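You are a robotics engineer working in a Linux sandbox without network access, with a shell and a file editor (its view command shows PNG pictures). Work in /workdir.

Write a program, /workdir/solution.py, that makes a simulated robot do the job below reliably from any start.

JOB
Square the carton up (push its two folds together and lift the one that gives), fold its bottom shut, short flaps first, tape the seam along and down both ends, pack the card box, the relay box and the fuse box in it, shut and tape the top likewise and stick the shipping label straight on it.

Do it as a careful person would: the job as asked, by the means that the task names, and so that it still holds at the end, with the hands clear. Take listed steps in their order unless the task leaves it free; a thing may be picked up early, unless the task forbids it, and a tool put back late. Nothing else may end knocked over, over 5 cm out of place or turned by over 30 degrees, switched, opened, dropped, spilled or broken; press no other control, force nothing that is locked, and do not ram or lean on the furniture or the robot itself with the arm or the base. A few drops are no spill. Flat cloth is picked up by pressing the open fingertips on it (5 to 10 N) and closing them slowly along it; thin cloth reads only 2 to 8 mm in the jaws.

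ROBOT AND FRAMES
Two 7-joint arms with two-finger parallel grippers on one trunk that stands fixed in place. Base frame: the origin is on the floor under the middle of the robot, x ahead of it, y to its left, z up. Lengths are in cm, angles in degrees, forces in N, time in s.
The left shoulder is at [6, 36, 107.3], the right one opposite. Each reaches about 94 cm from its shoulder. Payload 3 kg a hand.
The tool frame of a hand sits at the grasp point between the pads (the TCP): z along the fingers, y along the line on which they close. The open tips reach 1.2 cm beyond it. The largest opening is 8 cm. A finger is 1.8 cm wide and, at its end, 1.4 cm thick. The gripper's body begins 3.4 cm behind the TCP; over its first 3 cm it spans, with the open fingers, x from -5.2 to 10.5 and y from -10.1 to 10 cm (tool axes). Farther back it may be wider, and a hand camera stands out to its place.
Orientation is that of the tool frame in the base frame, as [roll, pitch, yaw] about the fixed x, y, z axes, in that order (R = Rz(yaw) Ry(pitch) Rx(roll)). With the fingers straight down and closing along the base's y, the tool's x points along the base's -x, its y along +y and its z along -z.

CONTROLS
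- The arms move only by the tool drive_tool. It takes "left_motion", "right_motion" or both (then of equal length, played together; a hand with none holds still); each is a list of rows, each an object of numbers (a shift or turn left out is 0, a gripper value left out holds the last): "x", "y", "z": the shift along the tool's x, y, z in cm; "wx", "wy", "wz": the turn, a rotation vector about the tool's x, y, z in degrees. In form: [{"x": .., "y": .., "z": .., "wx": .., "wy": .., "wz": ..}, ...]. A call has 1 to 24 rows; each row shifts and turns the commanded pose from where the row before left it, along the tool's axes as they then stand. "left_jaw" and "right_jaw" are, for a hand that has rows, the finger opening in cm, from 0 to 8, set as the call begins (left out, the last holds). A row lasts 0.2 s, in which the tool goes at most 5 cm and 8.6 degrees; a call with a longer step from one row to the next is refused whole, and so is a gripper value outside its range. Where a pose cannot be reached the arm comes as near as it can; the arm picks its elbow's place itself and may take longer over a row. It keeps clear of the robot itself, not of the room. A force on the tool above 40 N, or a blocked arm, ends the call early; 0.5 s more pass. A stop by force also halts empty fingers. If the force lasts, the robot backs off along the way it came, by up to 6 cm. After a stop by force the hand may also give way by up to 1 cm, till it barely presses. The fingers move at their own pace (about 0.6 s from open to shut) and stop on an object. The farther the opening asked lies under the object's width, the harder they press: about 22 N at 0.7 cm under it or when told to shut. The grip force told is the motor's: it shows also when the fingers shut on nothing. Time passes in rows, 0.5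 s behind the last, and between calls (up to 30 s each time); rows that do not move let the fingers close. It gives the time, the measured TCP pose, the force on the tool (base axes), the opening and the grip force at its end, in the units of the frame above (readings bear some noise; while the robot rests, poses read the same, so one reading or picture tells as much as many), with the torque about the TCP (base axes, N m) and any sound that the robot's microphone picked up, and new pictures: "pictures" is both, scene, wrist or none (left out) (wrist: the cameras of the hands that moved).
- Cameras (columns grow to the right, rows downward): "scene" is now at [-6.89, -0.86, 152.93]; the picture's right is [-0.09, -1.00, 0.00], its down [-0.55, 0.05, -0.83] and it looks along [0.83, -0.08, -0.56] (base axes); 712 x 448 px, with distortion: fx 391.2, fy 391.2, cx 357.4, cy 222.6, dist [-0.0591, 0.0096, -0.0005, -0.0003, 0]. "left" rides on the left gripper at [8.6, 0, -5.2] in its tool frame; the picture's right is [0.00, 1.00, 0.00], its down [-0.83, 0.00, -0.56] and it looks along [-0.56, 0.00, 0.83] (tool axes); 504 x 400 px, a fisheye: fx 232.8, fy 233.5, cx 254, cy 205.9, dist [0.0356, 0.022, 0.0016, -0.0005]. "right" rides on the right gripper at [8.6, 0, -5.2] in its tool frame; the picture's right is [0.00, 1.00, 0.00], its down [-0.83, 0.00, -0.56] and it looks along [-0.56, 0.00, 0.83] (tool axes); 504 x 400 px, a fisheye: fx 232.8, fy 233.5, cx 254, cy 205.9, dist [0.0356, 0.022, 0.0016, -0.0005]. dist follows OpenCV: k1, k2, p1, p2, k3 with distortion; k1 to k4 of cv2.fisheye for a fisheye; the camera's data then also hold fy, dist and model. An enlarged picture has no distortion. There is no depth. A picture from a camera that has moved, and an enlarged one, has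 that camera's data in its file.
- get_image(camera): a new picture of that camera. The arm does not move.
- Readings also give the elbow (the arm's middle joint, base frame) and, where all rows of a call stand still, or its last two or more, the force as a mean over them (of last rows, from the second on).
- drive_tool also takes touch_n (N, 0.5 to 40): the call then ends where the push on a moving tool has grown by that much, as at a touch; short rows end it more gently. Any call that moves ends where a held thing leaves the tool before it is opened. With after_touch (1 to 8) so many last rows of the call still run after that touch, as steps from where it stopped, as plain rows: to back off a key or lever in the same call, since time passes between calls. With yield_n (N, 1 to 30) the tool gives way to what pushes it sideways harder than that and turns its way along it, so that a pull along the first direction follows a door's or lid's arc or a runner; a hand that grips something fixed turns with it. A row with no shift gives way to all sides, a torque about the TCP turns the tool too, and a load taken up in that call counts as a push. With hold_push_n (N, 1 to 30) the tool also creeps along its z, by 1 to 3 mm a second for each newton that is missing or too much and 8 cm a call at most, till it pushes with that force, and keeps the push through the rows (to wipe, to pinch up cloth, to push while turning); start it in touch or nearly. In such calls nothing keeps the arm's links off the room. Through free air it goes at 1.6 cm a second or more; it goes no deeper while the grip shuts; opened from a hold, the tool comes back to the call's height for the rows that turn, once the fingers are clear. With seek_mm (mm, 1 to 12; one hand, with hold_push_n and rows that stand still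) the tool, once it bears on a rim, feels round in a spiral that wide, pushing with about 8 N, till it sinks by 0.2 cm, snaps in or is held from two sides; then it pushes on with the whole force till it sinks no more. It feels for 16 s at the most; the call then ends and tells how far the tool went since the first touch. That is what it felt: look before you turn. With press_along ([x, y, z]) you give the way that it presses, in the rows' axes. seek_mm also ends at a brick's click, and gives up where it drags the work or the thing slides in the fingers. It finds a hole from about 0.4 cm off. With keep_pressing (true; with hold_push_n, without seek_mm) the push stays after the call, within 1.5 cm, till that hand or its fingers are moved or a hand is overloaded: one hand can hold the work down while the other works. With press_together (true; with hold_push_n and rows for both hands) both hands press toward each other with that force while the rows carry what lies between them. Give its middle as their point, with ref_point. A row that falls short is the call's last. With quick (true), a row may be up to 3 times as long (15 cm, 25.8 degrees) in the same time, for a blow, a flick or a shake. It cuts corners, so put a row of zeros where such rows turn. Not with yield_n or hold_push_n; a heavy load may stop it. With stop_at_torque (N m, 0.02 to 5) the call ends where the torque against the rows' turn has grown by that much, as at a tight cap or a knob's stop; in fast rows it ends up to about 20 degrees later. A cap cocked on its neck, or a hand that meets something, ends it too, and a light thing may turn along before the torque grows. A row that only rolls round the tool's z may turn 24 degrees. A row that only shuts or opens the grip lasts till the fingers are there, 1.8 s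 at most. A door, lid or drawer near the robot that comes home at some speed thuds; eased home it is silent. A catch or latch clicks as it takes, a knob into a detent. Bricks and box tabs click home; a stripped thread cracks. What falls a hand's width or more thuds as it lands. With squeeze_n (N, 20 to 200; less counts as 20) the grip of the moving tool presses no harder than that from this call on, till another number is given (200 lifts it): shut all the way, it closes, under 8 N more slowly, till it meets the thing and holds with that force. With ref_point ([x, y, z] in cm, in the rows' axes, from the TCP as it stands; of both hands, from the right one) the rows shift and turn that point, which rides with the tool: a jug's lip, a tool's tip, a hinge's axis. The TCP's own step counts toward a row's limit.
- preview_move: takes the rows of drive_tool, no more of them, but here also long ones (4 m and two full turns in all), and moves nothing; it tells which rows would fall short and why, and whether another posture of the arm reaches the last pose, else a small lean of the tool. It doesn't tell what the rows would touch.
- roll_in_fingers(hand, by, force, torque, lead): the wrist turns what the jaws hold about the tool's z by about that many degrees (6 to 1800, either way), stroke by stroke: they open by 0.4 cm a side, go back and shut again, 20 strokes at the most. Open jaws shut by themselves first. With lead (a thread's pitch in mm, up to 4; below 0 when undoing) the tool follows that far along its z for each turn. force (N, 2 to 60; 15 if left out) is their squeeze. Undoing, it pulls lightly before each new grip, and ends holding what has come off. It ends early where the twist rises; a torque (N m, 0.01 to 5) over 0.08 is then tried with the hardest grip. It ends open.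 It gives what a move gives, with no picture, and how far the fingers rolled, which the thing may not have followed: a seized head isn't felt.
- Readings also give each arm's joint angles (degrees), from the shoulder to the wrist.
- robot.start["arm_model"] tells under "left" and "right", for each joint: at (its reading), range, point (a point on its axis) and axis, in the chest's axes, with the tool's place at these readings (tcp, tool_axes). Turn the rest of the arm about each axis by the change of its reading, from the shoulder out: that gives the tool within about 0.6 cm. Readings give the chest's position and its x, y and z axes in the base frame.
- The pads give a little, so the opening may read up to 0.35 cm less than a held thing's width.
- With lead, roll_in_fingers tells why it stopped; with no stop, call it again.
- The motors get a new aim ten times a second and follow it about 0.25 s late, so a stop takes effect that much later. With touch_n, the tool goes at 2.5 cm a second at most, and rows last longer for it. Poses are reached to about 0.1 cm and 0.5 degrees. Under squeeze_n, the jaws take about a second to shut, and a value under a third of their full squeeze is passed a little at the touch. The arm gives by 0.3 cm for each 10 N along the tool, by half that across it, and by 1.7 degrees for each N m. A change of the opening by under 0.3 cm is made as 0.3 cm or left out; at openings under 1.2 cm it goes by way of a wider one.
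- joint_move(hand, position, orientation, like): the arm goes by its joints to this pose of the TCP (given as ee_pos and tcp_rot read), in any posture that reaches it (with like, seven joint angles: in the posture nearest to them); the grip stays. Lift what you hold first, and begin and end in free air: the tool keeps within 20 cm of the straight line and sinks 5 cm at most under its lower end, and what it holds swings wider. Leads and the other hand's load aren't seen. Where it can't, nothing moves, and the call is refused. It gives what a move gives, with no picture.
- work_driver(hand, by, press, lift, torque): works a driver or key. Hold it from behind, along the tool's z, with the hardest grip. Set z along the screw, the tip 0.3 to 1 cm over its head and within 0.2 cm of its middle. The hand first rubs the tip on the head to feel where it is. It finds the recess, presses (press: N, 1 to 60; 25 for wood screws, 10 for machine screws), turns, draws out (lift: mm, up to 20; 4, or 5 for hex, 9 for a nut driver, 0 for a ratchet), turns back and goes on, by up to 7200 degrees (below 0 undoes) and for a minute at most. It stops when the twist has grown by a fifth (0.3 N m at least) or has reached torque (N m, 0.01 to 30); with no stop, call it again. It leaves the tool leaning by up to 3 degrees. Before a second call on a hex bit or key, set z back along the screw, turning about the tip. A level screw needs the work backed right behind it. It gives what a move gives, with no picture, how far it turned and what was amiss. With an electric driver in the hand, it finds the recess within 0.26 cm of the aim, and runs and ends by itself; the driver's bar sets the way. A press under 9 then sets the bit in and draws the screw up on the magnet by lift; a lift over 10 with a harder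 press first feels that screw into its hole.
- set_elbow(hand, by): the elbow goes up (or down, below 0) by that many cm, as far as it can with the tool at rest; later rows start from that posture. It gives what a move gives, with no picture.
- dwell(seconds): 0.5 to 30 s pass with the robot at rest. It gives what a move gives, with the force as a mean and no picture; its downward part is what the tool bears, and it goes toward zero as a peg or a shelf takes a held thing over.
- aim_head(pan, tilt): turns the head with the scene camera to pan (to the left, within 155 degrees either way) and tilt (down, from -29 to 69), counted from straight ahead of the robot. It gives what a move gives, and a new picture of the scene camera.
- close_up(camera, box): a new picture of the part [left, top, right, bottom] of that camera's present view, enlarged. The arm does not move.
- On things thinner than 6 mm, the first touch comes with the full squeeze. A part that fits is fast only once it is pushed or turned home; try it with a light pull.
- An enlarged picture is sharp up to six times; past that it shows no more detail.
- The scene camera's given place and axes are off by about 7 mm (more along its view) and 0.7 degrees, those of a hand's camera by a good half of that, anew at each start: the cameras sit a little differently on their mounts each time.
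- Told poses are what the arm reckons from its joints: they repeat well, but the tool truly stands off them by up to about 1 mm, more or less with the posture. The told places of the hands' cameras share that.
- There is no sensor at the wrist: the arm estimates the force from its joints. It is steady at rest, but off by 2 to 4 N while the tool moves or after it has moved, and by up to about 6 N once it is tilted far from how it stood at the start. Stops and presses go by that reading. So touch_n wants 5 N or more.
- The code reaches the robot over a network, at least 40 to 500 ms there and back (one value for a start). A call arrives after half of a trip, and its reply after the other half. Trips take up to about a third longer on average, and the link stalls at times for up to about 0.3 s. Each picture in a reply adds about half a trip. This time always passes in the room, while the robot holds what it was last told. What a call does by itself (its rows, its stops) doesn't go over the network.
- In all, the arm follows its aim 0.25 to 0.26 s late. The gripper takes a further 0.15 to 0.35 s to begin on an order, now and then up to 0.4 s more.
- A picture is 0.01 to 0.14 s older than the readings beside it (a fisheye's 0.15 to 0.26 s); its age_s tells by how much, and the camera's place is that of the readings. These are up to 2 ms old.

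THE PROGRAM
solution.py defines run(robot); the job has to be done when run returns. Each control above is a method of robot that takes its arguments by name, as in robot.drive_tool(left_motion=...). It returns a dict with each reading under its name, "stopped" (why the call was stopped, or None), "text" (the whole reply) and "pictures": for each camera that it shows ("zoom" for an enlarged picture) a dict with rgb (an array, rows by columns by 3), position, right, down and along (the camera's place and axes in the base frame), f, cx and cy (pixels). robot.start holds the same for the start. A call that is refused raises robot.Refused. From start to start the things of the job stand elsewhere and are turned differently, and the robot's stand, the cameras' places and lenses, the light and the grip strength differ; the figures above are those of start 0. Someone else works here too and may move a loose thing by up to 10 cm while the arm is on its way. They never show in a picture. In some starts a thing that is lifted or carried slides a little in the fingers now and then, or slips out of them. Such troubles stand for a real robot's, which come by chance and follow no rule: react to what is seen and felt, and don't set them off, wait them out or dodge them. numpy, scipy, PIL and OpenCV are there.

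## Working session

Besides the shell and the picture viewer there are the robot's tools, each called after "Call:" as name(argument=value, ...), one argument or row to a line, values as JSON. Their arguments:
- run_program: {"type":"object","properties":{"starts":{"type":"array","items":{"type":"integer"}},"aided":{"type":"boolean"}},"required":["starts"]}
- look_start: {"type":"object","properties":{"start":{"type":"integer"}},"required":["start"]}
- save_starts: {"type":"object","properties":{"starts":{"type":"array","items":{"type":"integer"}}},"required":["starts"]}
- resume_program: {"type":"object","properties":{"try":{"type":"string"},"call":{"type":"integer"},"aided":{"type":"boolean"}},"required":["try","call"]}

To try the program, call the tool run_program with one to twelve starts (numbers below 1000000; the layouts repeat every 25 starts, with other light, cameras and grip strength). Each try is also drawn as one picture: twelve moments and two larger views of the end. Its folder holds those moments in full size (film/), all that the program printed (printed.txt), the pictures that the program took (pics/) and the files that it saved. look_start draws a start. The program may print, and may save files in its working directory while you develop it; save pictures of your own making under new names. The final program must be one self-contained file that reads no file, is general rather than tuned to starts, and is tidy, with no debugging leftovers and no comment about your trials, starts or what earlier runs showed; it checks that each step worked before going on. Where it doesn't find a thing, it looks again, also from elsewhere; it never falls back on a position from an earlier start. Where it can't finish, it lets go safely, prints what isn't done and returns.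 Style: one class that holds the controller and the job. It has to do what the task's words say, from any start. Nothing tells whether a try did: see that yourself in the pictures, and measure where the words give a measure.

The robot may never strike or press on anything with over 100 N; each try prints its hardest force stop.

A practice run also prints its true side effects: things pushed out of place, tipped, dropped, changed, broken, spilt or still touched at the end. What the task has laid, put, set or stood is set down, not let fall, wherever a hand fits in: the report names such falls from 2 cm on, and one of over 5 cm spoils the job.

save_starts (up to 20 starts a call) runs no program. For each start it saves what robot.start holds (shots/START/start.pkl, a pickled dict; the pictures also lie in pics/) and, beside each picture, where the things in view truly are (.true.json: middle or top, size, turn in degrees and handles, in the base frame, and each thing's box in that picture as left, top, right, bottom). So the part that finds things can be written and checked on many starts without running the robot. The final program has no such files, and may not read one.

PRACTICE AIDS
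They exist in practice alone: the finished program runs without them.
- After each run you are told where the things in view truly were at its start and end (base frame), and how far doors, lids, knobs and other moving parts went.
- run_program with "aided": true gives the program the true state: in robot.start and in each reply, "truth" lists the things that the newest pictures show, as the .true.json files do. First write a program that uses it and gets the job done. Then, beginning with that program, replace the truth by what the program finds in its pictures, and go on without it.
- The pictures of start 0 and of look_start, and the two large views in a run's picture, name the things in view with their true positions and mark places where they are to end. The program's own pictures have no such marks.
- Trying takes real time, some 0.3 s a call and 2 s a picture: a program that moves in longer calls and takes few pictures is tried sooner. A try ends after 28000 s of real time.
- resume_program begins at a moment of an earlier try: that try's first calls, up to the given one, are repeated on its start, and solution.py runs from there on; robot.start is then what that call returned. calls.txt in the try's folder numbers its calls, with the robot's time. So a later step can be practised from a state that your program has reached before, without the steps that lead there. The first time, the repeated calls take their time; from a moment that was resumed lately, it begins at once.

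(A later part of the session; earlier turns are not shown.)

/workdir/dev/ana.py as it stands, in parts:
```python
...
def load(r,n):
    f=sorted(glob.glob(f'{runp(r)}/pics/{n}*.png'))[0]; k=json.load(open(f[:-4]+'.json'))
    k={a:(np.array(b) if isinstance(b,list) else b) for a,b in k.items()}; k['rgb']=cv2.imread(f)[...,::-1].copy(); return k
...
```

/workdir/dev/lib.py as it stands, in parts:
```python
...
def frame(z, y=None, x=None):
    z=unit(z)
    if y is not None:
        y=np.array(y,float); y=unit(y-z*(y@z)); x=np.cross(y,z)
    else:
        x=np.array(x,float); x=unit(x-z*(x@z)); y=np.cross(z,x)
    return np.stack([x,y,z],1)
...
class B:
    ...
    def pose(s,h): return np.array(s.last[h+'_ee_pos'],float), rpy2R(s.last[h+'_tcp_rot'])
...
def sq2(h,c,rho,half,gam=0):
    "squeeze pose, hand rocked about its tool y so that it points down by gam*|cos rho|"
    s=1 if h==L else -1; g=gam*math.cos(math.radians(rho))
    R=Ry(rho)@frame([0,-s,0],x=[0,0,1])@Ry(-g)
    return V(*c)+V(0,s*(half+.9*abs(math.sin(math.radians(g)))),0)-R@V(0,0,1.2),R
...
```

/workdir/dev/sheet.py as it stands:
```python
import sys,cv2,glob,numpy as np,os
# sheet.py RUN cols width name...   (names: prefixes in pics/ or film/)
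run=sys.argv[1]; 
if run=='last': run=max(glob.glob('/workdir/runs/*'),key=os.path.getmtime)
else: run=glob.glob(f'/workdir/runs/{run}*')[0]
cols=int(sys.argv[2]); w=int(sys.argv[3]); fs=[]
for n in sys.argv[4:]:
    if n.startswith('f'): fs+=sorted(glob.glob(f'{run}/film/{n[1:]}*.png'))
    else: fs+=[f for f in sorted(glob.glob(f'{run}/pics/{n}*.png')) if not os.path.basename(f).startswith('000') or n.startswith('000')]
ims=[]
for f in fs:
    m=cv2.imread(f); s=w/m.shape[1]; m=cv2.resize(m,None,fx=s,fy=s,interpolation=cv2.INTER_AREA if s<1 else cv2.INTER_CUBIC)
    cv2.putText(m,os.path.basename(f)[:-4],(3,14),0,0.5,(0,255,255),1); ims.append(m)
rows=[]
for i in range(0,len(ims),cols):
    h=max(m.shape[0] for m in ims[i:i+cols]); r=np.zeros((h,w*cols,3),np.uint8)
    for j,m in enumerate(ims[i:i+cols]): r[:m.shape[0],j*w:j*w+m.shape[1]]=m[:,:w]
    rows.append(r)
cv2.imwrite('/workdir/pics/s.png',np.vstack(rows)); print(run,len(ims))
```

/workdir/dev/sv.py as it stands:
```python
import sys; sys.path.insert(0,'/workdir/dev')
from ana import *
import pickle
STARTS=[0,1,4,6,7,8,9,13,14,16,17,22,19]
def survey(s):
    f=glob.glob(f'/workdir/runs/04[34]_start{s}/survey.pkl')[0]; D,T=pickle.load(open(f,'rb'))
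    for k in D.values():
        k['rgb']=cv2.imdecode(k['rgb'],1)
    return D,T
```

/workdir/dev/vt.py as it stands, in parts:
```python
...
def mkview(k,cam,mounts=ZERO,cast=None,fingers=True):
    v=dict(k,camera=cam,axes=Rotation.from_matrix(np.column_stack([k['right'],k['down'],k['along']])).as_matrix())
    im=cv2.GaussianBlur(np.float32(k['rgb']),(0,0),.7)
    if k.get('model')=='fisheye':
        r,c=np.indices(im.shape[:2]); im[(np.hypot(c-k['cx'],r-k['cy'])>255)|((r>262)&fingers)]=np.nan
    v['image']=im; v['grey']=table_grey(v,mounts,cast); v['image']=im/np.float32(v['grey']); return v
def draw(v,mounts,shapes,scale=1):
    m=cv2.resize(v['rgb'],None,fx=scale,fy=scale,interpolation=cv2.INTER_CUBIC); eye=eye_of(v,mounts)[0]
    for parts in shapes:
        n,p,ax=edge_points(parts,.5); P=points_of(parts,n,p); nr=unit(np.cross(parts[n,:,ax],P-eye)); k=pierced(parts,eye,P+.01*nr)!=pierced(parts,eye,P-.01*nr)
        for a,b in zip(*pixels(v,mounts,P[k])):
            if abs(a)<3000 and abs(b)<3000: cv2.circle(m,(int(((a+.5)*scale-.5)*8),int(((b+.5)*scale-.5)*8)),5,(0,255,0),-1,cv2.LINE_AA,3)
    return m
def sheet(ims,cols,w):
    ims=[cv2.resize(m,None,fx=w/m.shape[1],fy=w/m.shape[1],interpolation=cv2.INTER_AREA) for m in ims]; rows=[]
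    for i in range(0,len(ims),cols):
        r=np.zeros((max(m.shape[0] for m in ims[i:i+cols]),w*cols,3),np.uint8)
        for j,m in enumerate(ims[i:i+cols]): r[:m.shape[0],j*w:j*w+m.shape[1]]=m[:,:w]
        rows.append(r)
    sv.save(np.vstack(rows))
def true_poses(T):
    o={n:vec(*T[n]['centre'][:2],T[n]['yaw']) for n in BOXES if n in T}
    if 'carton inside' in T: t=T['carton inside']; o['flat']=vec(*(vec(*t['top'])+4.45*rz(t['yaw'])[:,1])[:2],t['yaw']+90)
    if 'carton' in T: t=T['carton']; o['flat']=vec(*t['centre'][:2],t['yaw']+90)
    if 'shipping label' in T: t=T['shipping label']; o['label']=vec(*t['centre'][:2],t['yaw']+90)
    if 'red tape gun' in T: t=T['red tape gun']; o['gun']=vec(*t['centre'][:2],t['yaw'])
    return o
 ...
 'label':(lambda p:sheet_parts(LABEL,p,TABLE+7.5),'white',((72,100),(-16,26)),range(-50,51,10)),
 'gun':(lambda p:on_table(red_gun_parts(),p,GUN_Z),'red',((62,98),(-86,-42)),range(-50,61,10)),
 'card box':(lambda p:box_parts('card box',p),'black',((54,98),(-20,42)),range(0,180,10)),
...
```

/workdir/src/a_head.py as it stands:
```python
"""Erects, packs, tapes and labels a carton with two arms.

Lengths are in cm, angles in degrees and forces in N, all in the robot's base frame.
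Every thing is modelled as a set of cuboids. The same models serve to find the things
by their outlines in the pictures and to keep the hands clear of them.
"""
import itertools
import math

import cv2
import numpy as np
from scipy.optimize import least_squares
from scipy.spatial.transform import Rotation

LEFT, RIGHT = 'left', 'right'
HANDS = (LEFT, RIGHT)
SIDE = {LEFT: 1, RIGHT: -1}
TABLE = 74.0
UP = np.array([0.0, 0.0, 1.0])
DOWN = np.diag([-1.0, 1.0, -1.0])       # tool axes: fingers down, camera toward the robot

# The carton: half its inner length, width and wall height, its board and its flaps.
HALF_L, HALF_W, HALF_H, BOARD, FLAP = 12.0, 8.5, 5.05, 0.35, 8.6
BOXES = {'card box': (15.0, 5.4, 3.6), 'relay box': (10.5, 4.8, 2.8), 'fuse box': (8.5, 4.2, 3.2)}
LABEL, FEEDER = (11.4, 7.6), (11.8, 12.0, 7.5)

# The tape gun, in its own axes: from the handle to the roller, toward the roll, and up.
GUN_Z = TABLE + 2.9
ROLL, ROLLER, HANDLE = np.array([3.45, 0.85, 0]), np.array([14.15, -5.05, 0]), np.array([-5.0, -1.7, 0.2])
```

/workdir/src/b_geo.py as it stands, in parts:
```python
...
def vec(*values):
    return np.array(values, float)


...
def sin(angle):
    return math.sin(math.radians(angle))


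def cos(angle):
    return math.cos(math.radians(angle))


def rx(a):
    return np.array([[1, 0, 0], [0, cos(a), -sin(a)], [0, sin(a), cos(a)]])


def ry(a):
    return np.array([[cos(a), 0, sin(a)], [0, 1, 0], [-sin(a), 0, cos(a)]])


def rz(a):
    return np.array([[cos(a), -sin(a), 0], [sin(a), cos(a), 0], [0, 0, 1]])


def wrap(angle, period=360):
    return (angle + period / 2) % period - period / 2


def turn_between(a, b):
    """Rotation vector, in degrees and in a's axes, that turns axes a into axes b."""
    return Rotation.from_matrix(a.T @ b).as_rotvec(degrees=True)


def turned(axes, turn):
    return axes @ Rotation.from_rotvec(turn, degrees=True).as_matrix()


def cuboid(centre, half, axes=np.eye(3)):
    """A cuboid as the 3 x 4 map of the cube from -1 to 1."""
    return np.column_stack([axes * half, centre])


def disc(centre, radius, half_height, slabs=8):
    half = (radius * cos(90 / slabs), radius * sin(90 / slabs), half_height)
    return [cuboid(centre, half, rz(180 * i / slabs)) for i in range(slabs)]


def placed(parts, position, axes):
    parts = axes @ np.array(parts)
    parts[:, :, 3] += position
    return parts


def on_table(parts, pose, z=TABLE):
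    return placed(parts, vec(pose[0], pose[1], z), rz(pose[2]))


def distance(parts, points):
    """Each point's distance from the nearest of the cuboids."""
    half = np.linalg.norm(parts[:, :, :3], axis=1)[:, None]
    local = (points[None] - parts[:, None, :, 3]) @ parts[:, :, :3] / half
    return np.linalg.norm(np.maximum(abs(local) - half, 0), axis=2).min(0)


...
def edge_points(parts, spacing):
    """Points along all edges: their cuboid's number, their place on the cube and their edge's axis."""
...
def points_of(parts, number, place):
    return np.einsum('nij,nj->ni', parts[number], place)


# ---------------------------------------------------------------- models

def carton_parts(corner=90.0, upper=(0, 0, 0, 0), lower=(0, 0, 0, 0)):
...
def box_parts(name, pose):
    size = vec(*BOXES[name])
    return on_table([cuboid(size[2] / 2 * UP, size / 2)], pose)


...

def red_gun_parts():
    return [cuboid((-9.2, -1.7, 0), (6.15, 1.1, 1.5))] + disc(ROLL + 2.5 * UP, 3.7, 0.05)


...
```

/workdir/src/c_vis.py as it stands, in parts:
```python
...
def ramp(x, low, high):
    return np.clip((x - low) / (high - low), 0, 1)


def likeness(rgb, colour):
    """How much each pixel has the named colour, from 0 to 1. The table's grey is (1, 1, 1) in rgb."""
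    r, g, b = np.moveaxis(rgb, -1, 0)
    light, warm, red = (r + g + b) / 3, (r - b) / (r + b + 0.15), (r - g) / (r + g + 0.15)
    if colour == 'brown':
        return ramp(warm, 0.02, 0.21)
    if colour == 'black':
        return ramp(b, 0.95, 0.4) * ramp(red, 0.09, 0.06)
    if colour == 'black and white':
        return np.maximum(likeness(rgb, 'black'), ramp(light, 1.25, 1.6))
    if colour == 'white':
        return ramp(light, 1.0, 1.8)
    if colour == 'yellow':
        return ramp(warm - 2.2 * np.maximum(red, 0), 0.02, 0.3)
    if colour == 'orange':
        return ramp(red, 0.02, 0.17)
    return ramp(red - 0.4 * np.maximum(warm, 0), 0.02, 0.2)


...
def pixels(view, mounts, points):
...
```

View /workdir/pics/s.png

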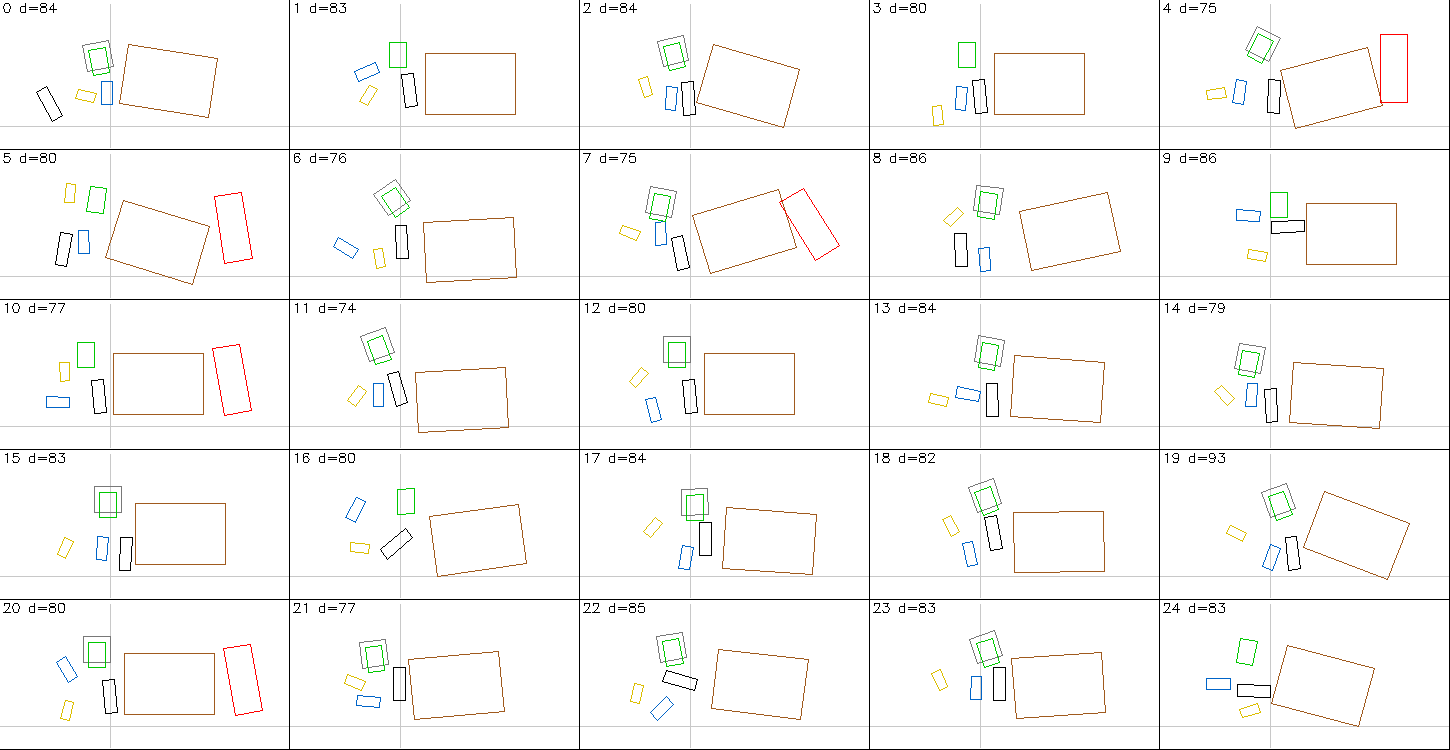

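```bash
cd /workdir; python3 dev/sheet.py 028 3 504 '146_r' '233_r' '239_r' '233_s' '152' '229'
```

```text
/workdir/runs/028_start10 2
```

View /workdir/pics/s.png

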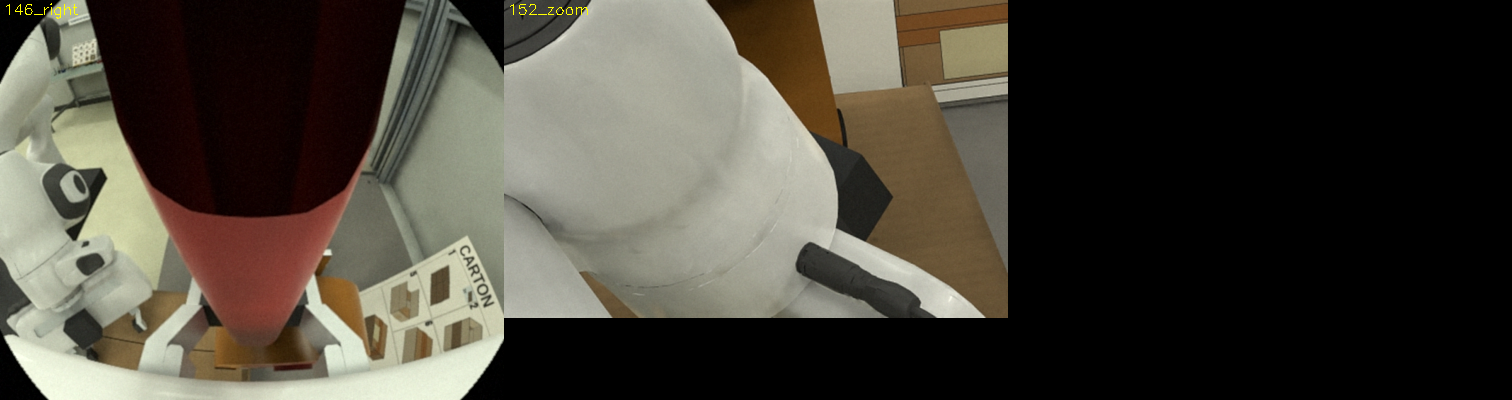

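```bash
cd /workdir; cat dev/t3.py; cat runs/034_start10/printed.txt; cat runs/032_start10/printed.txt; cat runs/023_start10/printed.txt; cat runs/008_start10/printed.txt | head -24; cat runs/011_start10/printed.txt; head -5 runs/044_start0/calls.txt; tail -3 runs/044_start0/calls.txt
```

```text
from vt import *
cal=pickle.load(open('/workdir/dev/cal.pkl','rb')); G=[]; 
for s in sv.STARTS:
    D,T=sv.survey(s); tp=true_poses(T); m,p,P=cal[s]
    head=mkview(D['head'],'scene',m); Z={n:mkview(D[n],'scene',m,cast=head['grey']) for n in ('zl','zc','zr')}
    H={n:mkview(D[n],n[:-1],m) for n in D if n[:-1] in HANDS}
    o='%2d'%s
    # card profile
    c=tp['card box']; pts=vec(c[0],c[1],74)+np.array([[rz(c[2])@vec(a,0,3.6) for a in (-7.2,7.2)]+[rz(c[2])@vec(0,b,z) for b,z in ((-2.4,3.6),(2.4,3.6))]+[vec(-9,0,0)]])
    cc=colours_at(Z['zl'],m,pts)[0]; o+=' card %s'%cc[:,2]
    # table edges: brightness step
    for y0,v in ((10,Z['zl']),(-30,Z['zc'])):
        pl=floor_plan((49,62),(y0-8,y0+8),.1); a=np.nanmedian(colours_at(v,m,pl)[...,1],1); d=a[:-4]-a[4:]; o+=' front %.1f(%.2f)'%(49.2+.1*np.nanargmax(d),np.nanmax(d))
    pl=floor_plan((60,90),(22,52),.1); a=np.nanmedian(colours_at(head,m,pl)[...,1],0); o+=' left %.1f'%(22+.1*np.nanargmin(a))
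    print(o)
    if 'gun' in tp:
        g=tp['gun']
        def shp(x): return [(on_table([cuboid(x[:3],x[3:6])]+disc(x[6:9],x[9],.05),g,GUN_Z),'red'),(on_table(disc((x[6],x[7],x[10]),x[11],x[12]),g,GUN_Z),'orange')]
        x,sh=refine([Z['zr'],H['right0'],H['right2']],m,shp,[-9.2,-1.7,0,6.15,1.1,1.5,3.45,.85,2.5,3.7,0,5.4,2.5],[1]*13,(.8,.4,.3)); G.append(x)
print(np.median(G,0),np.std(G,0))
[ 1.5  0.7 -3.8] [ 0.04 -0.09 -0.08] [-9.8, 61.9, 27.6, 46.4, 51.6, 76.8, 81.4]
80 [ 0.   1.3 -1.1] [-0.01, 0.19, 0.08] [ 0.9  1.3 10. ] 2.2 || [ 0.08 -0.04 -0.05]
79.5 [ 2.5  0.3 -0.1] [-0.08, -0.2, 0.23] [1.8 0.4 9. ] 2.2 || [ 0.06 -0.08 -0.03]
79 [ 4.3  0.5 -1.8] [0.16, -0.53, 0.1] [1.  0.8 9.6] 2.2 |rip| [ 0.15 -0.17  0.02]
rip|rip, rip| [3.3 0.4 3.8]
rip|rip, rip|snap|
[([61.1, -36.0, 119.3], -112.0, 89, [[59.4, -35.8, 128.7]])] bw=92 bb=90 fb=90 lb=96 rb=92 lw=88 rw=88 ft=2 lt=0 [([66.5, -5.4, 87.6], -180.0, 90)]
   > left hand out of reach, approached as far as the arm can: row 7 (row 7: the arm is stretched; short by 0.8 cm and 7.0 degrees)
jm left [ 64.03   7.96 108.01] [-39.5, 23.0, 64.9, 109.5, 16.1, 47.9, -78.5]
[ 3.3 -0.4  9.3]
(69, 93.6, 5) [1.8 0.3 4.3] [ 2.9 -1.1  9.3] [-0.06, 0.55, 0.38] 2.2 |
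(62, 93.6, 10) [3.7 0.8 4.4] [ 3.2 -1.5  8.9] [0.24, 0.18, 0.37] 2.2 rip, rip|
(54.5, 93.6, 15) [3.3 1.6 4.4] [ 2.9 -1.3  8.4] [0.09, 0.01, 0.28] 2.2 rip, rip|
(52.3, 91.6, 60) [ 2.7  1.3 -4.4] [ 2.5 -1.2  8.9] [0.2, 0.61, 0.15] 2.2 |
(53.3, 91.6, 60) [-5.   0.3 -4.1] [ 1.8 -1.   9.4] [0.05, 1.01, 0.09] 2.2 rip|
(53.3, 89, 60) [-1.8  2.3 -3.3] [ 2.3 -1.4  8.7] [-0.01, 0.93, 0.25] 2.22 rip|
(53.3, 86.5, 60) [-1.5 -0.2 -2.8] [ 1.6 -0.8  9.2] [-0.09, 0.84, 0.22] 2.24 |
n 12
(53.1, 86.5, 52) [ 1.8  0.9 -5.5] [ 0.8 -0.8  9. ] [0.0, 0.35, 0.16] 2.24 |
(53.1, 86.5, 46) [ 1.   1.1 -4.3] [ 1.  -0.9  9.2] [0.07, 0.62, 0.05] 2.24 |
(53.1, 86.5, 40) [-6.5  1.2  0.4] [ 1.9 -0.6  8.8] [-0.12, 0.67, -0.24] 2.24 snap|
(51, 86.5, 40) [ 2.   1.6 -4.9] [ 1.5 -0.2  9.1] [0.13, 0.17, 0.25] 2.24 |
(48, 88, 40) [ 2.1  1.3 -5.2] [ 2.6 -0.8  8.2] [0.19, 0.39, 0.29] 2.24 |
(46, 95, 40) [ 1.4  1.3 -5.6] [ 1.6 -0.5  9. ] [0.24, 0.36, -0.04] 2.24 |
(46, 100, 40) [ 1.3  1.  -4.9] [ 1.6 -0.5  9. ] [-0.05, 0.38, 0.05] 2.24 |
[([61.0, -35.9, 119.3], -98.0, 89, [[59.3, -35.8, 128.7]])] bw=92 bb=90 fb=90 lb=96 rb=92 lw=88 rw=88 ft=2 lt=0 [([66.5, -5.4, 87.6], -180.0, 90)]
bw=88 bb=0 fb=1 lb=97 rb=92 lw=92 rw=92 bt=-0 lt=0 rt=0 [([65.3, -5.3, 87.6], -180.0, 90)]
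bw=92 bb=0 fb=1 lb=97 rb=92 lw=88 rw=88 bt=0 lt=0 rt=0 [([66.4, -5.3, 87.6], 180.0, 90)]
{'left': array([66.4, -5.3, 92.7]), 'right': array([ 65.8, -22.7,  92.7])}
-40 [1.3 0.  1.4] [1.  0.5 0.2] bw=92 bb=0 fb=1 lb=97 rb=92 lw=88 rw=88 bt=0 ft=1 lt=0 [([66.4, -5.3, 87.6], 180.0, 90)]
25 [0.8 8.3 2.6] [ 1.3 -7.3  2.1] bw=92 bb=19 fb=20 lb=97 rb=92 lw=88 rw=88 bt=0 ft=1 lt=0 [([66.5, -5.3, 87.6], 180.0, 90)]
54 [4.5 6.2 5.8] [-0.6 -4.4  4.4] bw=92 bb=51 fb=50 lb=97 rb=92 lw=88 rw=88 bt=0 ft=1 lt=0 [([66.5, -5.4, 87.6], 180.0, 90)]
90 [3.  3.9 5.9] [ 2.  -2.9  5.3] bw=92 bb=88 fb=87 lb=97 rb=92 lw=88 rw=88 bt=2 ft=0 lt=0 [([66.5, -5.5, 87.6], 180.0, 90)]
95 [ 2.2  3.8 11.3] [-0.2 -2.1  9.9] bw=92 bb=90 fb=90 lb=97 rb=92 lw=88 rw=88 bt=2 ft=0 lt=0 [([66.5, -5.5, 87.6], 180.0, 90)]
20 [ 1.9  0.2 -0.5] [ 1.9  2.2 -1. ] bw=92 bb=47 fb=47 lb=97 rb=92 lw=88 rw=88 bt=2 ft=1 rt=0 [([66.5, -5.5, 87.6], 180.0, 90)]
n 8
CONFIG 8 8
[71.95 -0.48 75.33] [ 72.02 -43.76  76.16] [ 2.1  2.4 -0.4] [ 1.   0.3 -0.3] left_wall=2.0 back_wall=178.0
[71.94 -0.48 75.33] [ 72.05 -43.57  76.15] [1.9 2.2 0. ] [ 0.3 -1.3 -0.2] left_wall=2.0 right_wall=2.0 back_wall=178.0
[71.96 -0.37 75.33] [ 71.96 -43.43  76.18] [1.  3.6 0. ] [ 0.6 -4.3 -0.8] left_wall=2.0 right_wall=2.0 back_wall=178.0
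[72.03 -0.27 75.32] [ 71.97 -43.32  76.19] [0.7 6.  0.5] [ 0.9 -6.3 -0.6] left_wall=2.0 right_wall=2.0 back_wall=178.0
[72.11 -0.14 75.33] [ 72.01 -43.19  76.15] [2.  7.2 0.2] [ 1.  -8.9 -1. ] left_wall=2.0 right_wall=2.0 back_wall=178.0
[72.14  0.   75.36] [ 71.96 -43.04  76.22] [ 1.3 10.3  0.6] [  1.2 -11.5  -1.1] left_wall=2.0 right_wall=2.0 back_wall=178.0
[72.17  0.07 75.35] [ 72.   -42.93  76.21] [ 1.5 12.8  0.9] [  0.9 -13.4  -1.5] left_wall=2.0 right_wall=2.0 back_wall=178.0
[72.19  0.2  75.34] [ 71.98 -42.83  76.21] [ 1.1 14.3  0.2] [  0.9 -15.2  -1.3] left_wall=2.0 right_wall=2.0 back_wall=178.0
[72.23  0.32 75.33] [ 72.01 -42.69  76.22] [ 0.8 16.7  1.3] [  0.9 -17.1  -1.2] left_wall=2.1 right_wall=2.1 back_wall=177.9
[72.26  0.43 75.36] [ 71.96 -42.53  76.24] [-0.1 19.5  2.3] [  1.  -17.3  -1.1] left_wall=2.9 right_wall=2.9 back_wall=177.1
[72.28  0.5  75.33] [ 71.99 -42.47  76.27] [ 0.  20.8  1.9] [  0.7 -20.9  -0.9] left_wall=3.1 right_wall=3.1 back_wall=176.9
[72.32  0.58 75.33] [ 71.94 -42.35  76.31] [-1.1 22.7  2.1] [  0.8 -22.8  -0.8] left_wall=3.2 right_wall=3.2 back_wall=176.8
[72.32  0.67 75.36] [ 71.99 -42.25  76.35] [-1.9 23.7  1.6] [  0.3 -25.1  -0.8] left_wall=3.3 right_wall=3.3 back_wall=176.7
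[72.34  0.74 75.34] [ 71.97 -42.18  76.37] [-1.9 24.9  1.9] [ -0.2 -28.2  -0.8] left_wall=3.4 right_wall=3.4 back_wall=176.6
0.2 [72.34  0.78 75.34] [ 72.01 -42.15  76.53] [-3.4 25.8  1.8] [  0.2 -27.9  -0.8] left_wall=3.9 right_wall=3.9 back_wall=176.1
0.3 [72.34  0.82 75.33] [ 71.99 -42.06  76.83] [-2.1 25.9  1.9] [ -0.9 -28.2  -0.8] left_wall=5.0 right_wall=5.0 back_wall=175.0
0.5 [72.34  0.83 75.33] [ 72.02 -42.    77.37] [-2.6 26.2  2. ] [ -0.5 -27.9  -0.1] left_wall=6.7 right_wall=6.7 back_wall=173.3
1 [72.34  0.83 75.33] [ 72.04 -41.83  78.5 ] [-4.5 27.1  2.5] [ -0.3 -24.4   1.5] left_wall=10.7 right_wall=10.7 back_wall=169.3
1 [72.34  0.83 75.33] [ 72.07 -41.62  79.58] [-3.2 26.7  2.5] [  0.  -22.1   2.7] left_wall=14.3 right_wall=14.3 back_wall=165.7
CONFIG 0 0
[71.97 -0.65 75.25] [ 71.98 -43.63  75.31] [0.8 2.  0.3] [-0.2  0.2  0.1] left_wall=2.0 right_wall=2.0 back_wall=178.0
[71.99 -0.63 75.28] [ 71.92 -43.43  75.32] [ 0.8  2.5 -0.3] [ 0.2 -2.  -0.5] left_wall=2.0 right_wall=2.0 back_wall=178.0
left_wall=3.4 back_wall=176.6 [ 71.94 -42.1   76.38]
22 [72.06 -0.05 75.34] [ 72.04 -42.26  81.28] [ 0.9 10.6 -2. ] [ 0.3 -8.3 -0.9] left_wall=16.4 right_wall=16.4 back_wall=163.6
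30 [72.05 -0.13 75.34] [ 71.99 -41.27  83.3 ] [ 1.   9.5 -1.7] [ 0.4 -7.5 -0.1] left_wall=27.9 right_wall=27.9 back_wall=152.1
45 [72.06 -0.05 75.34] [ 72.05 -38.76  86.82] [ 1.8 10.3 -2.1] [ -1.1 -10.4   4.5] left_wall=42.6 right_wall=42.6 back_wall=137.4
60 [72.06  0.06 75.44] [ 72.07 -35.41  89.59] [ 1.8 10.8 -2. ] [ -1.2 -10.1  11.4] left_wall=58.0 right_wall=58.0 back_wall=122.0
75 [72.08  0.2  75.49] [ 72.07 -31.23  91.56] [0.7 8.7 1.4] [-3.2 -7.  13.8] left_wall=74.7 right_wall=74.7 back_wall=105.3
90 [72.31  0.68 75.52] [ 72.09 -26.9   92.38] [ 0.3 17.7  1.7] [-0.5 -9.1 14.6] left_wall=91.4 right_wall=91.4 back_wall=88.6
105 [72.06 -0.06 75.5 ] [ 71.97 -22.26  91.05] [1.6 6.5 2.7] [ 1.3 -5.4  0.5] left_wall=127.3 right_wall=127.3 back_wall=52.7
120 [72.38  0.64 75.61] [ 72.17 -19.68  89.63] [ 1.6 19.9 -3.1] [  0.  -33.8  -0.1] right_wall=135.0 left_wall=135.0 back_wall=45.0
105 [72.03 -0.06 75.51] [ 71.95 -22.04  91.17] [2.  5.9 2. ] [ 0.9  1.  -0.4] left_wall=121.2 right_wall=121.2 back_wall=58.8
90 [71.99 -0.1  75.51] [ 72.07 -26.28  92.56] [2.5 6.1 2.7] [ 1.1  4.2 18. ] left_wall=100.5 right_wall=100.5 back_wall=79.5
75 [71.92 -0.11 75.51] [ 72.18 -31.03  92.76] [3.1 5.  2.4] [-2.6 -2.3 35.5] left_wall=84.4 right_wall=84.4 back_wall=95.6
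STOP stopped in row 2 (right hand): the force on the tool passed its limit at 52 N (the readings are from after the stop); the commanded pose is now the measured one
   > stops so far: 1, the hardest at 52 N
   > stopped in row 2 (right hand): the force on the tool passed its limit at 52 N (the readings are from after the stop); the commanded pose is now the measured one
60 [71.97 -0.13 75.51] [ 72.32 -31.67  92.72] [2.3 2.7 1.3] [-0.3 -0.7  4. ] left_wall=79.7 right_wall=79.7 back_wall=100.3
dwell [71.98 -0.13 75.52] [ 72.31 -31.62  92.73] [2.3 1.6 2.1] [0.  0.2 3.5] left_wall=79.8 right_wall=79.8 back_wall=100.2
1 2.3 s joint_move
2 4.5 s joint_move
3 5.8 s aim_head
4 6.2 s close_up
5 6.5 s close_up
24 37.1 s dwell
25 37.3 s get_image
26 41.5 s joint_move
```

```bash
cd /workdir
python3 - <<'E'
import re
p='/workdir/src/b_geo.py'; s=open(p).read()
s=s.replace('''def distance(parts, points):''','''def within(frame, pose):
    """A hand's pose in the base frame, given one in a frame (x, y, yaw) that lies on the floor."""
    return vec(frame[0], frame[1], 0) + rz(frame[2]) @ pose[0], rz(frame[2]) @ pose[1]


def moved(frame, x=0.0, y=0.0, yaw=0.0):
    return vec(*within(frame, (vec(x, y, 0), DOWN))[0][:2], frame[2] + yaw)


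def raised(pose, by):
    return pose[0] + by * UP, pose[1]


def between(a, b, share):
    return a[0] + share * (b[0] - a[0]), turned(a[1], share * turn_between(a[1], b[1]))


def distance(parts, points):''')
s=s.replace('''# ---------------------------------------------------------------- models
''','''def skeleton(parts):
    return points_of(parts, *edge_points(parts, 0.7)[:2])


def gap(parts, others):
    """The least distance between two sets of cuboids, as long as that is a few cm at the most."""
    radius = [np.linalg.norm(p[:, :, :3], axis=(1, 2)) for p in (parts, others)]
    near = np.linalg.norm(parts[:, None, :, 3] - others[:, :, 3], axis=2) < radius[0][:, None] + radius[1] + 5
    if not near.any():
        return 5.0
    parts, others = parts[near.any(1)], others[near.any(0)]
    return min(distance(parts, skeleton(others)).min(), distance(others, skeleton(parts)).min())


# ---------------------------------------------------------------- models
''')
i=s.index('def red_gun_parts'); s=s[:i]+'''def red_gun_parts(pose):
    return on_table([cuboid((-8.73, -1.69, -0.11), (6.38, 0.94, 1.52))] + disc(ROLL + 2.4 * UP, 3.7, 0.05), pose, GUN_Z)


def gun_parts(pose):
    parts = [cuboid((-9.2, -1.7, 0), (6.15, 1.1, 1.5)), cuboid((11, -3.7, 0), (4.3, 2.6, 2.9))]
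    return on_table(parts + disc(ROLL, 5.4, 2.6, 4), pose, GUN_Z)


def hand_parts(pose, opening):
    parts = [cuboid((0, 0, -7.55), (2.2, 10.1, 3.95)), cuboid((-4.1, 0, -6.55), (1.1, 1.6, 1.85)),
             cuboid((9.15, 0, -6.8), (1.65, 1.3, 1.7)), cuboid((0, 0, -17), (4.2, 4.2, 5.7))]
    for side in (1, -1):
        parts += [cuboid((0, side * (opening / 2 + 0.7), 0), (0.9, 0.7, TIP)),
                  cuboid((0, side * (opening / 2 + 1.1), -2.6), (1.0, 1.1, 1.0))]
    return placed(parts, *pose)


# ---------------------------------------------------------------- poses of the hands

def leaning(hand, tilt):
    """Tool axes with the jaws along x, the camera outward and the fingertips leading inward by tilt."""
    return rx(-SIDE[hand] * tilt) @ rz(-SIDE[hand] * 90) @ DOWN


def tip_at(point, axes, edge=0.0):
    """The pose that puts the fingertips at the point; edge is along their width."""
    return point - axes @ vec(edge, 0, TIP), axes


def sideways(hand, middle, roll, half, droop=0.0):
    """The fingertips against a wall that is half away from middle. At roll 0 the camera is on top."""
    side, droop = SIDE[hand], droop * cos(roll)
    axes = ry(roll) @ rx(side * 90) @ rz(side * 90) @ ry(-droop)
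    return tip_at(middle + vec(0, side * (half + 0.9 * abs(sin(droop))), 0), axes)


def from_shoulder(hand, place):
    return place - vec(6, 36 * SIDE[hand], 107.3)


def bearing(hand, place):
    x, y, _ = from_shoulder(hand, place)
    return math.degrees(math.atan2(y, x))


def wrist_angle(hand, pose):
    """About what the last joint reads when the fingers point down in this pose."""
    yaw = math.degrees(math.atan2(-pose[1][0, 1], pose[1][1, 1]))
    return wrap(SIDE[hand] * (yaw - bearing(hand, pose[0])) + 45) - 45


def stretch(hand, pose):
    """How far the arm's wrist is from its shoulder, as a share of what is comfortable."""
    x, y, z = from_shoulder(hand, pose[0]) @ pose[1]
    return math.hypot(math.hypot(x, y) - 8.8, z - 20.7) / 70.3


def reachable(hand, pose):
    return stretch(hand, pose) < 1 and -190 < wrist_angle(hand, pose) < 100


'''
open(p,'w').write(s)
p='/workdir/src/a_head.py'; s=open(p).read()
s=s.replace("camera toward the robot\n","camera toward the robot\nTIP = 1.2                               # from the tool's centre to the fingertips\n")
s=s.replace("np.array([3.45, 0.85, 0])","np.array([3.68, 1.05, 0])")
open(p,'w').write(s)
p='/workdir/src/c_vis.py'; s=open(p).read()
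s=s.replace("return ramp(b, 0.95, 0.4) * ramp(red, 0.09, 0.06)","return ramp(b, 0.85, 0.45) * np.maximum(ramp(red, 0.09, 0.06), ramp(r, 0.5, 0.4))")
open(p,'w').write(s)
E
sed -i "s/(lambda p:on_table(red_gun_parts(),p,GUN_Z),'red'/(red_gun_parts,'red'/" dev/vt.py
cd dev; python3 - <<'E'
from vt import *
import lib
for h in HANDS:
  for rho in (0,-90,-150):
    a=sideways(h,vec(60,-10,90),rho,8,8); b=lib.sq2(h,(60,-10,90),rho,8,8); print(abs(a[0]-b[0]).max(),abs(a[1]-b[1]).max())
E
python3 t2.py | cut -c1-220
```

```text
0.0 1.1102230246251565e-16
0.0 9.957992501029599e-17
2.220446049250313e-16 1.1102230246251565e-16
0.0 1.1102230246251565e-16
0.0 9.957992501029599e-17
0.0 1.1102230246251565e-16
 0 0.99 flat [-0.09 -0.01 -0.58] head 1.00 la [-0.1 -0.2 -0.6] 0.7/1.0 gu [-0.2 -0.1  0.1] 0.9/1.0 fu [ 0.  -0.1 -0.6] 0.8/1.0 re [-0.1 -0.1 -0. ] 0.8/1.0 ca [ 0.  -0.3 -0. ] 0.7/0.6 0.8s
 1 0.99 flat [-0.03 -0.08  0.07] head 1.00 la [-0.  -0.2  0.1] 0.7/1.0 gu [-0.  -0.1 -0.1] 0.9/1.0 fu [ 0.  -0.3  1.2] 0.8/1.0 re [-0.1 -0.2  0.6] 0.7/1.0 ca [-0.1 -0.7  0.2] 0.5/0.4 0.8s
 4 0.96 flat [-0.03 -0.1   0.44] head 1.00 la [ 0.  -0.1  0.6] 0.7/1.0 gu [ 0.  -0.2 -0.2] 0.9/1.0 fu [ 0.  -0.1  0.3] 0.8/1.0 re [-0.1 -0.2  0.2] 0.7/1.0 ca [-0.  -0.1  0.1] 0.5/0.5 0.9s
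 6 0.97 flat [0.07 0.16 0.55] head 1.00 la [ 0.1  0.2 -0.1] 0.6/1.0 gu [0.2 0.2 0.2] 0.8/1.0 fu [-0.  -0.   0.2] 0.8/1.0 re [-0.2  0.  -0.3] 0.7/1.0 ca [-0.   0.  -0.1] 0.6/0.7 0.8s
 7 0.98 flat [-0.16 -0.02 -0.09] head 1.00 la [-0.1 -0.1  0.3] 0.7/1.0 gu [-0.1 -0.   0.3] 0.9/1.0 fu [-0.1 -0.1  0.3] 0.8/1.0 re [-0.2 -0.1 -0.1] 0.8/1.0 ca [-0.2 -0.1  0.1] 0.5/0.4 0.8s
 8 1.00 flat [-0.17 -0.09  0.16] head 1.00 la [-0.1 -0.2  0.1] 0.7/1.0 gu [0. 0. 0.] 0.8/1.0 fu [-0.1 -0.2  0.4] 0.8/1.0 re [-0.2 -0.1 -0.5] 0.8/1.0 ca [-0.2 -0.2 -0.2] 0.6/0.6 0.8s
 9 0.97 flat [ 0.06  0.08 -0.  ] head 1.00 la [ 0.1 -0.   0.1] 0.7/1.0 gu [ 0.1  0.1 -0.2] 0.9/1.0 fu [ 0.  -0.1 -0.1] 0.8/1.0 re [-0.  -0.   0.4] 0.7/1.0 ca [-0.5 -0.2  4.1] 0.7/0.6 0.9s
13 0.99 flat [-0.01  0.09  0.17] head 0.99 la [-0.  -0.   0.1] 0.7/1.0 gu [ 0.   0.  -0.3] 0.9/1.0 fu [-0.  -0.1  0.2] 0.8/1.0 re [-0.1  0.   0.2] 0.7/1.0 ca [-0.1 -0.  -0. ] 0.5/0.4 0.9s
14 0.99 flat [0.01 0.06 0.02] head 0.99 la [ 0.1 -0.1 -0.2] 0.7/1.0 gu [ 0.  -0.  -0.1] 0.8/1.0 fu [ 0.2 -0.1  0.2] 0.8/1.0 re [-0.1 -0.2  0.4] 0.7/1.0 ca [-0.  -0.1 -0.3] 0.5/0.5 0.8s
16 0.99 flat [-0.03  0.02  0.11] head 1.00 la [ 0.2  0.  -0.3] 0.7/1.0 gu [-0.1  0.   0.4] 0.8/1.0 fu [0.2 0.2 0.1] 0.8/1.0 re [0.2 0.2 0. ] 0.7/1.0 ca [-0.   0.   0.4] 0.7/0.7 0.8s
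17 1.00 flat [-0.05  0.04  0.2 ] head 1.00 la [-0.1  0.   0.6] 0.7/1.0 gu [-0.1  0.1  0.2] 0.9/1.0 fu [-0.1 -0.1 -0.4] 0.8/1.0 re [-0.2 -0.1  0.8] 0.7/1.0 ca [-1.  -0.1 -0.4] 0.5/0.5 0.9s
22 0.99 flat [-0.01 -0.05 -0.25] head 1.00 la [ 0.2 -0.2 -0.5] 0.7/1.0 gu [-0.2  0.  -0.3] 0.8/1.0 fu [ 0.3 -0.1  0.7] 0.8/1.0 re [ 0.1 -0.1  0.3] 0.7/1.0 ca [ 0.  -0.1 -1. ] 0.7/0.7 0.8s
19 0.97 flat [0.14 0.1  0.48] head 0.97 la [-0.  -0.1 -0.3] 0.7/1.0 gu [0.2 0.  0.3] 0.9/1.0 fu [ 0.  -0.1 -0.3] 0.8/1.0 re [-0.  -0.1  0.1] 0.8/1.0 ca [-0.   0.   0.6] 0.5/0.3 0.8s
{'left': array([ 0.04,  0.07, -0.24,  0.11,  0.05, -0.28]), 'right': array([-0.01, -0.  , -0.77, -0.05,  0.  ,  0.09]), 'scene': array([-0.27,  0.19, -0.17, -0.62, -0.94, -0.13])}
```

```bash
cd /workdir/dev; cat > t4.py <<'E'
from vt import *
cal=pickle.load(open('/workdir/dev/cal.pkl','rb')); ims=[]
for s in (1,9,17,19,7,13):
    D,T=sv.survey(s); tp=true_poses(T); m,p,P=cal[s]
    head=mkview(D['head'],'scene',m); v=mkview(D['zl'],'scene',m,cast=head['grey'])
    c=tp['card box']; u,w=pixels(v,m,vec(c[0],c[1],76)); u,w=int(u),int(w); sl=np.s_[max(w-70,0):w+70,max(u-80,0):u+80]
    im=draw(v,m,[box_parts('card box',c)],3)[max(w-70,0)*3:(w+70)*3,max(u-80,0)*3:(u+80)*3]
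    ims+=[im,np.uint8(255*np.dstack([likeness(v['image'],'black')[sl]]*3))]
sheet(ims,4,380)
E
python3 t4.py
```

```text
(no output)
```

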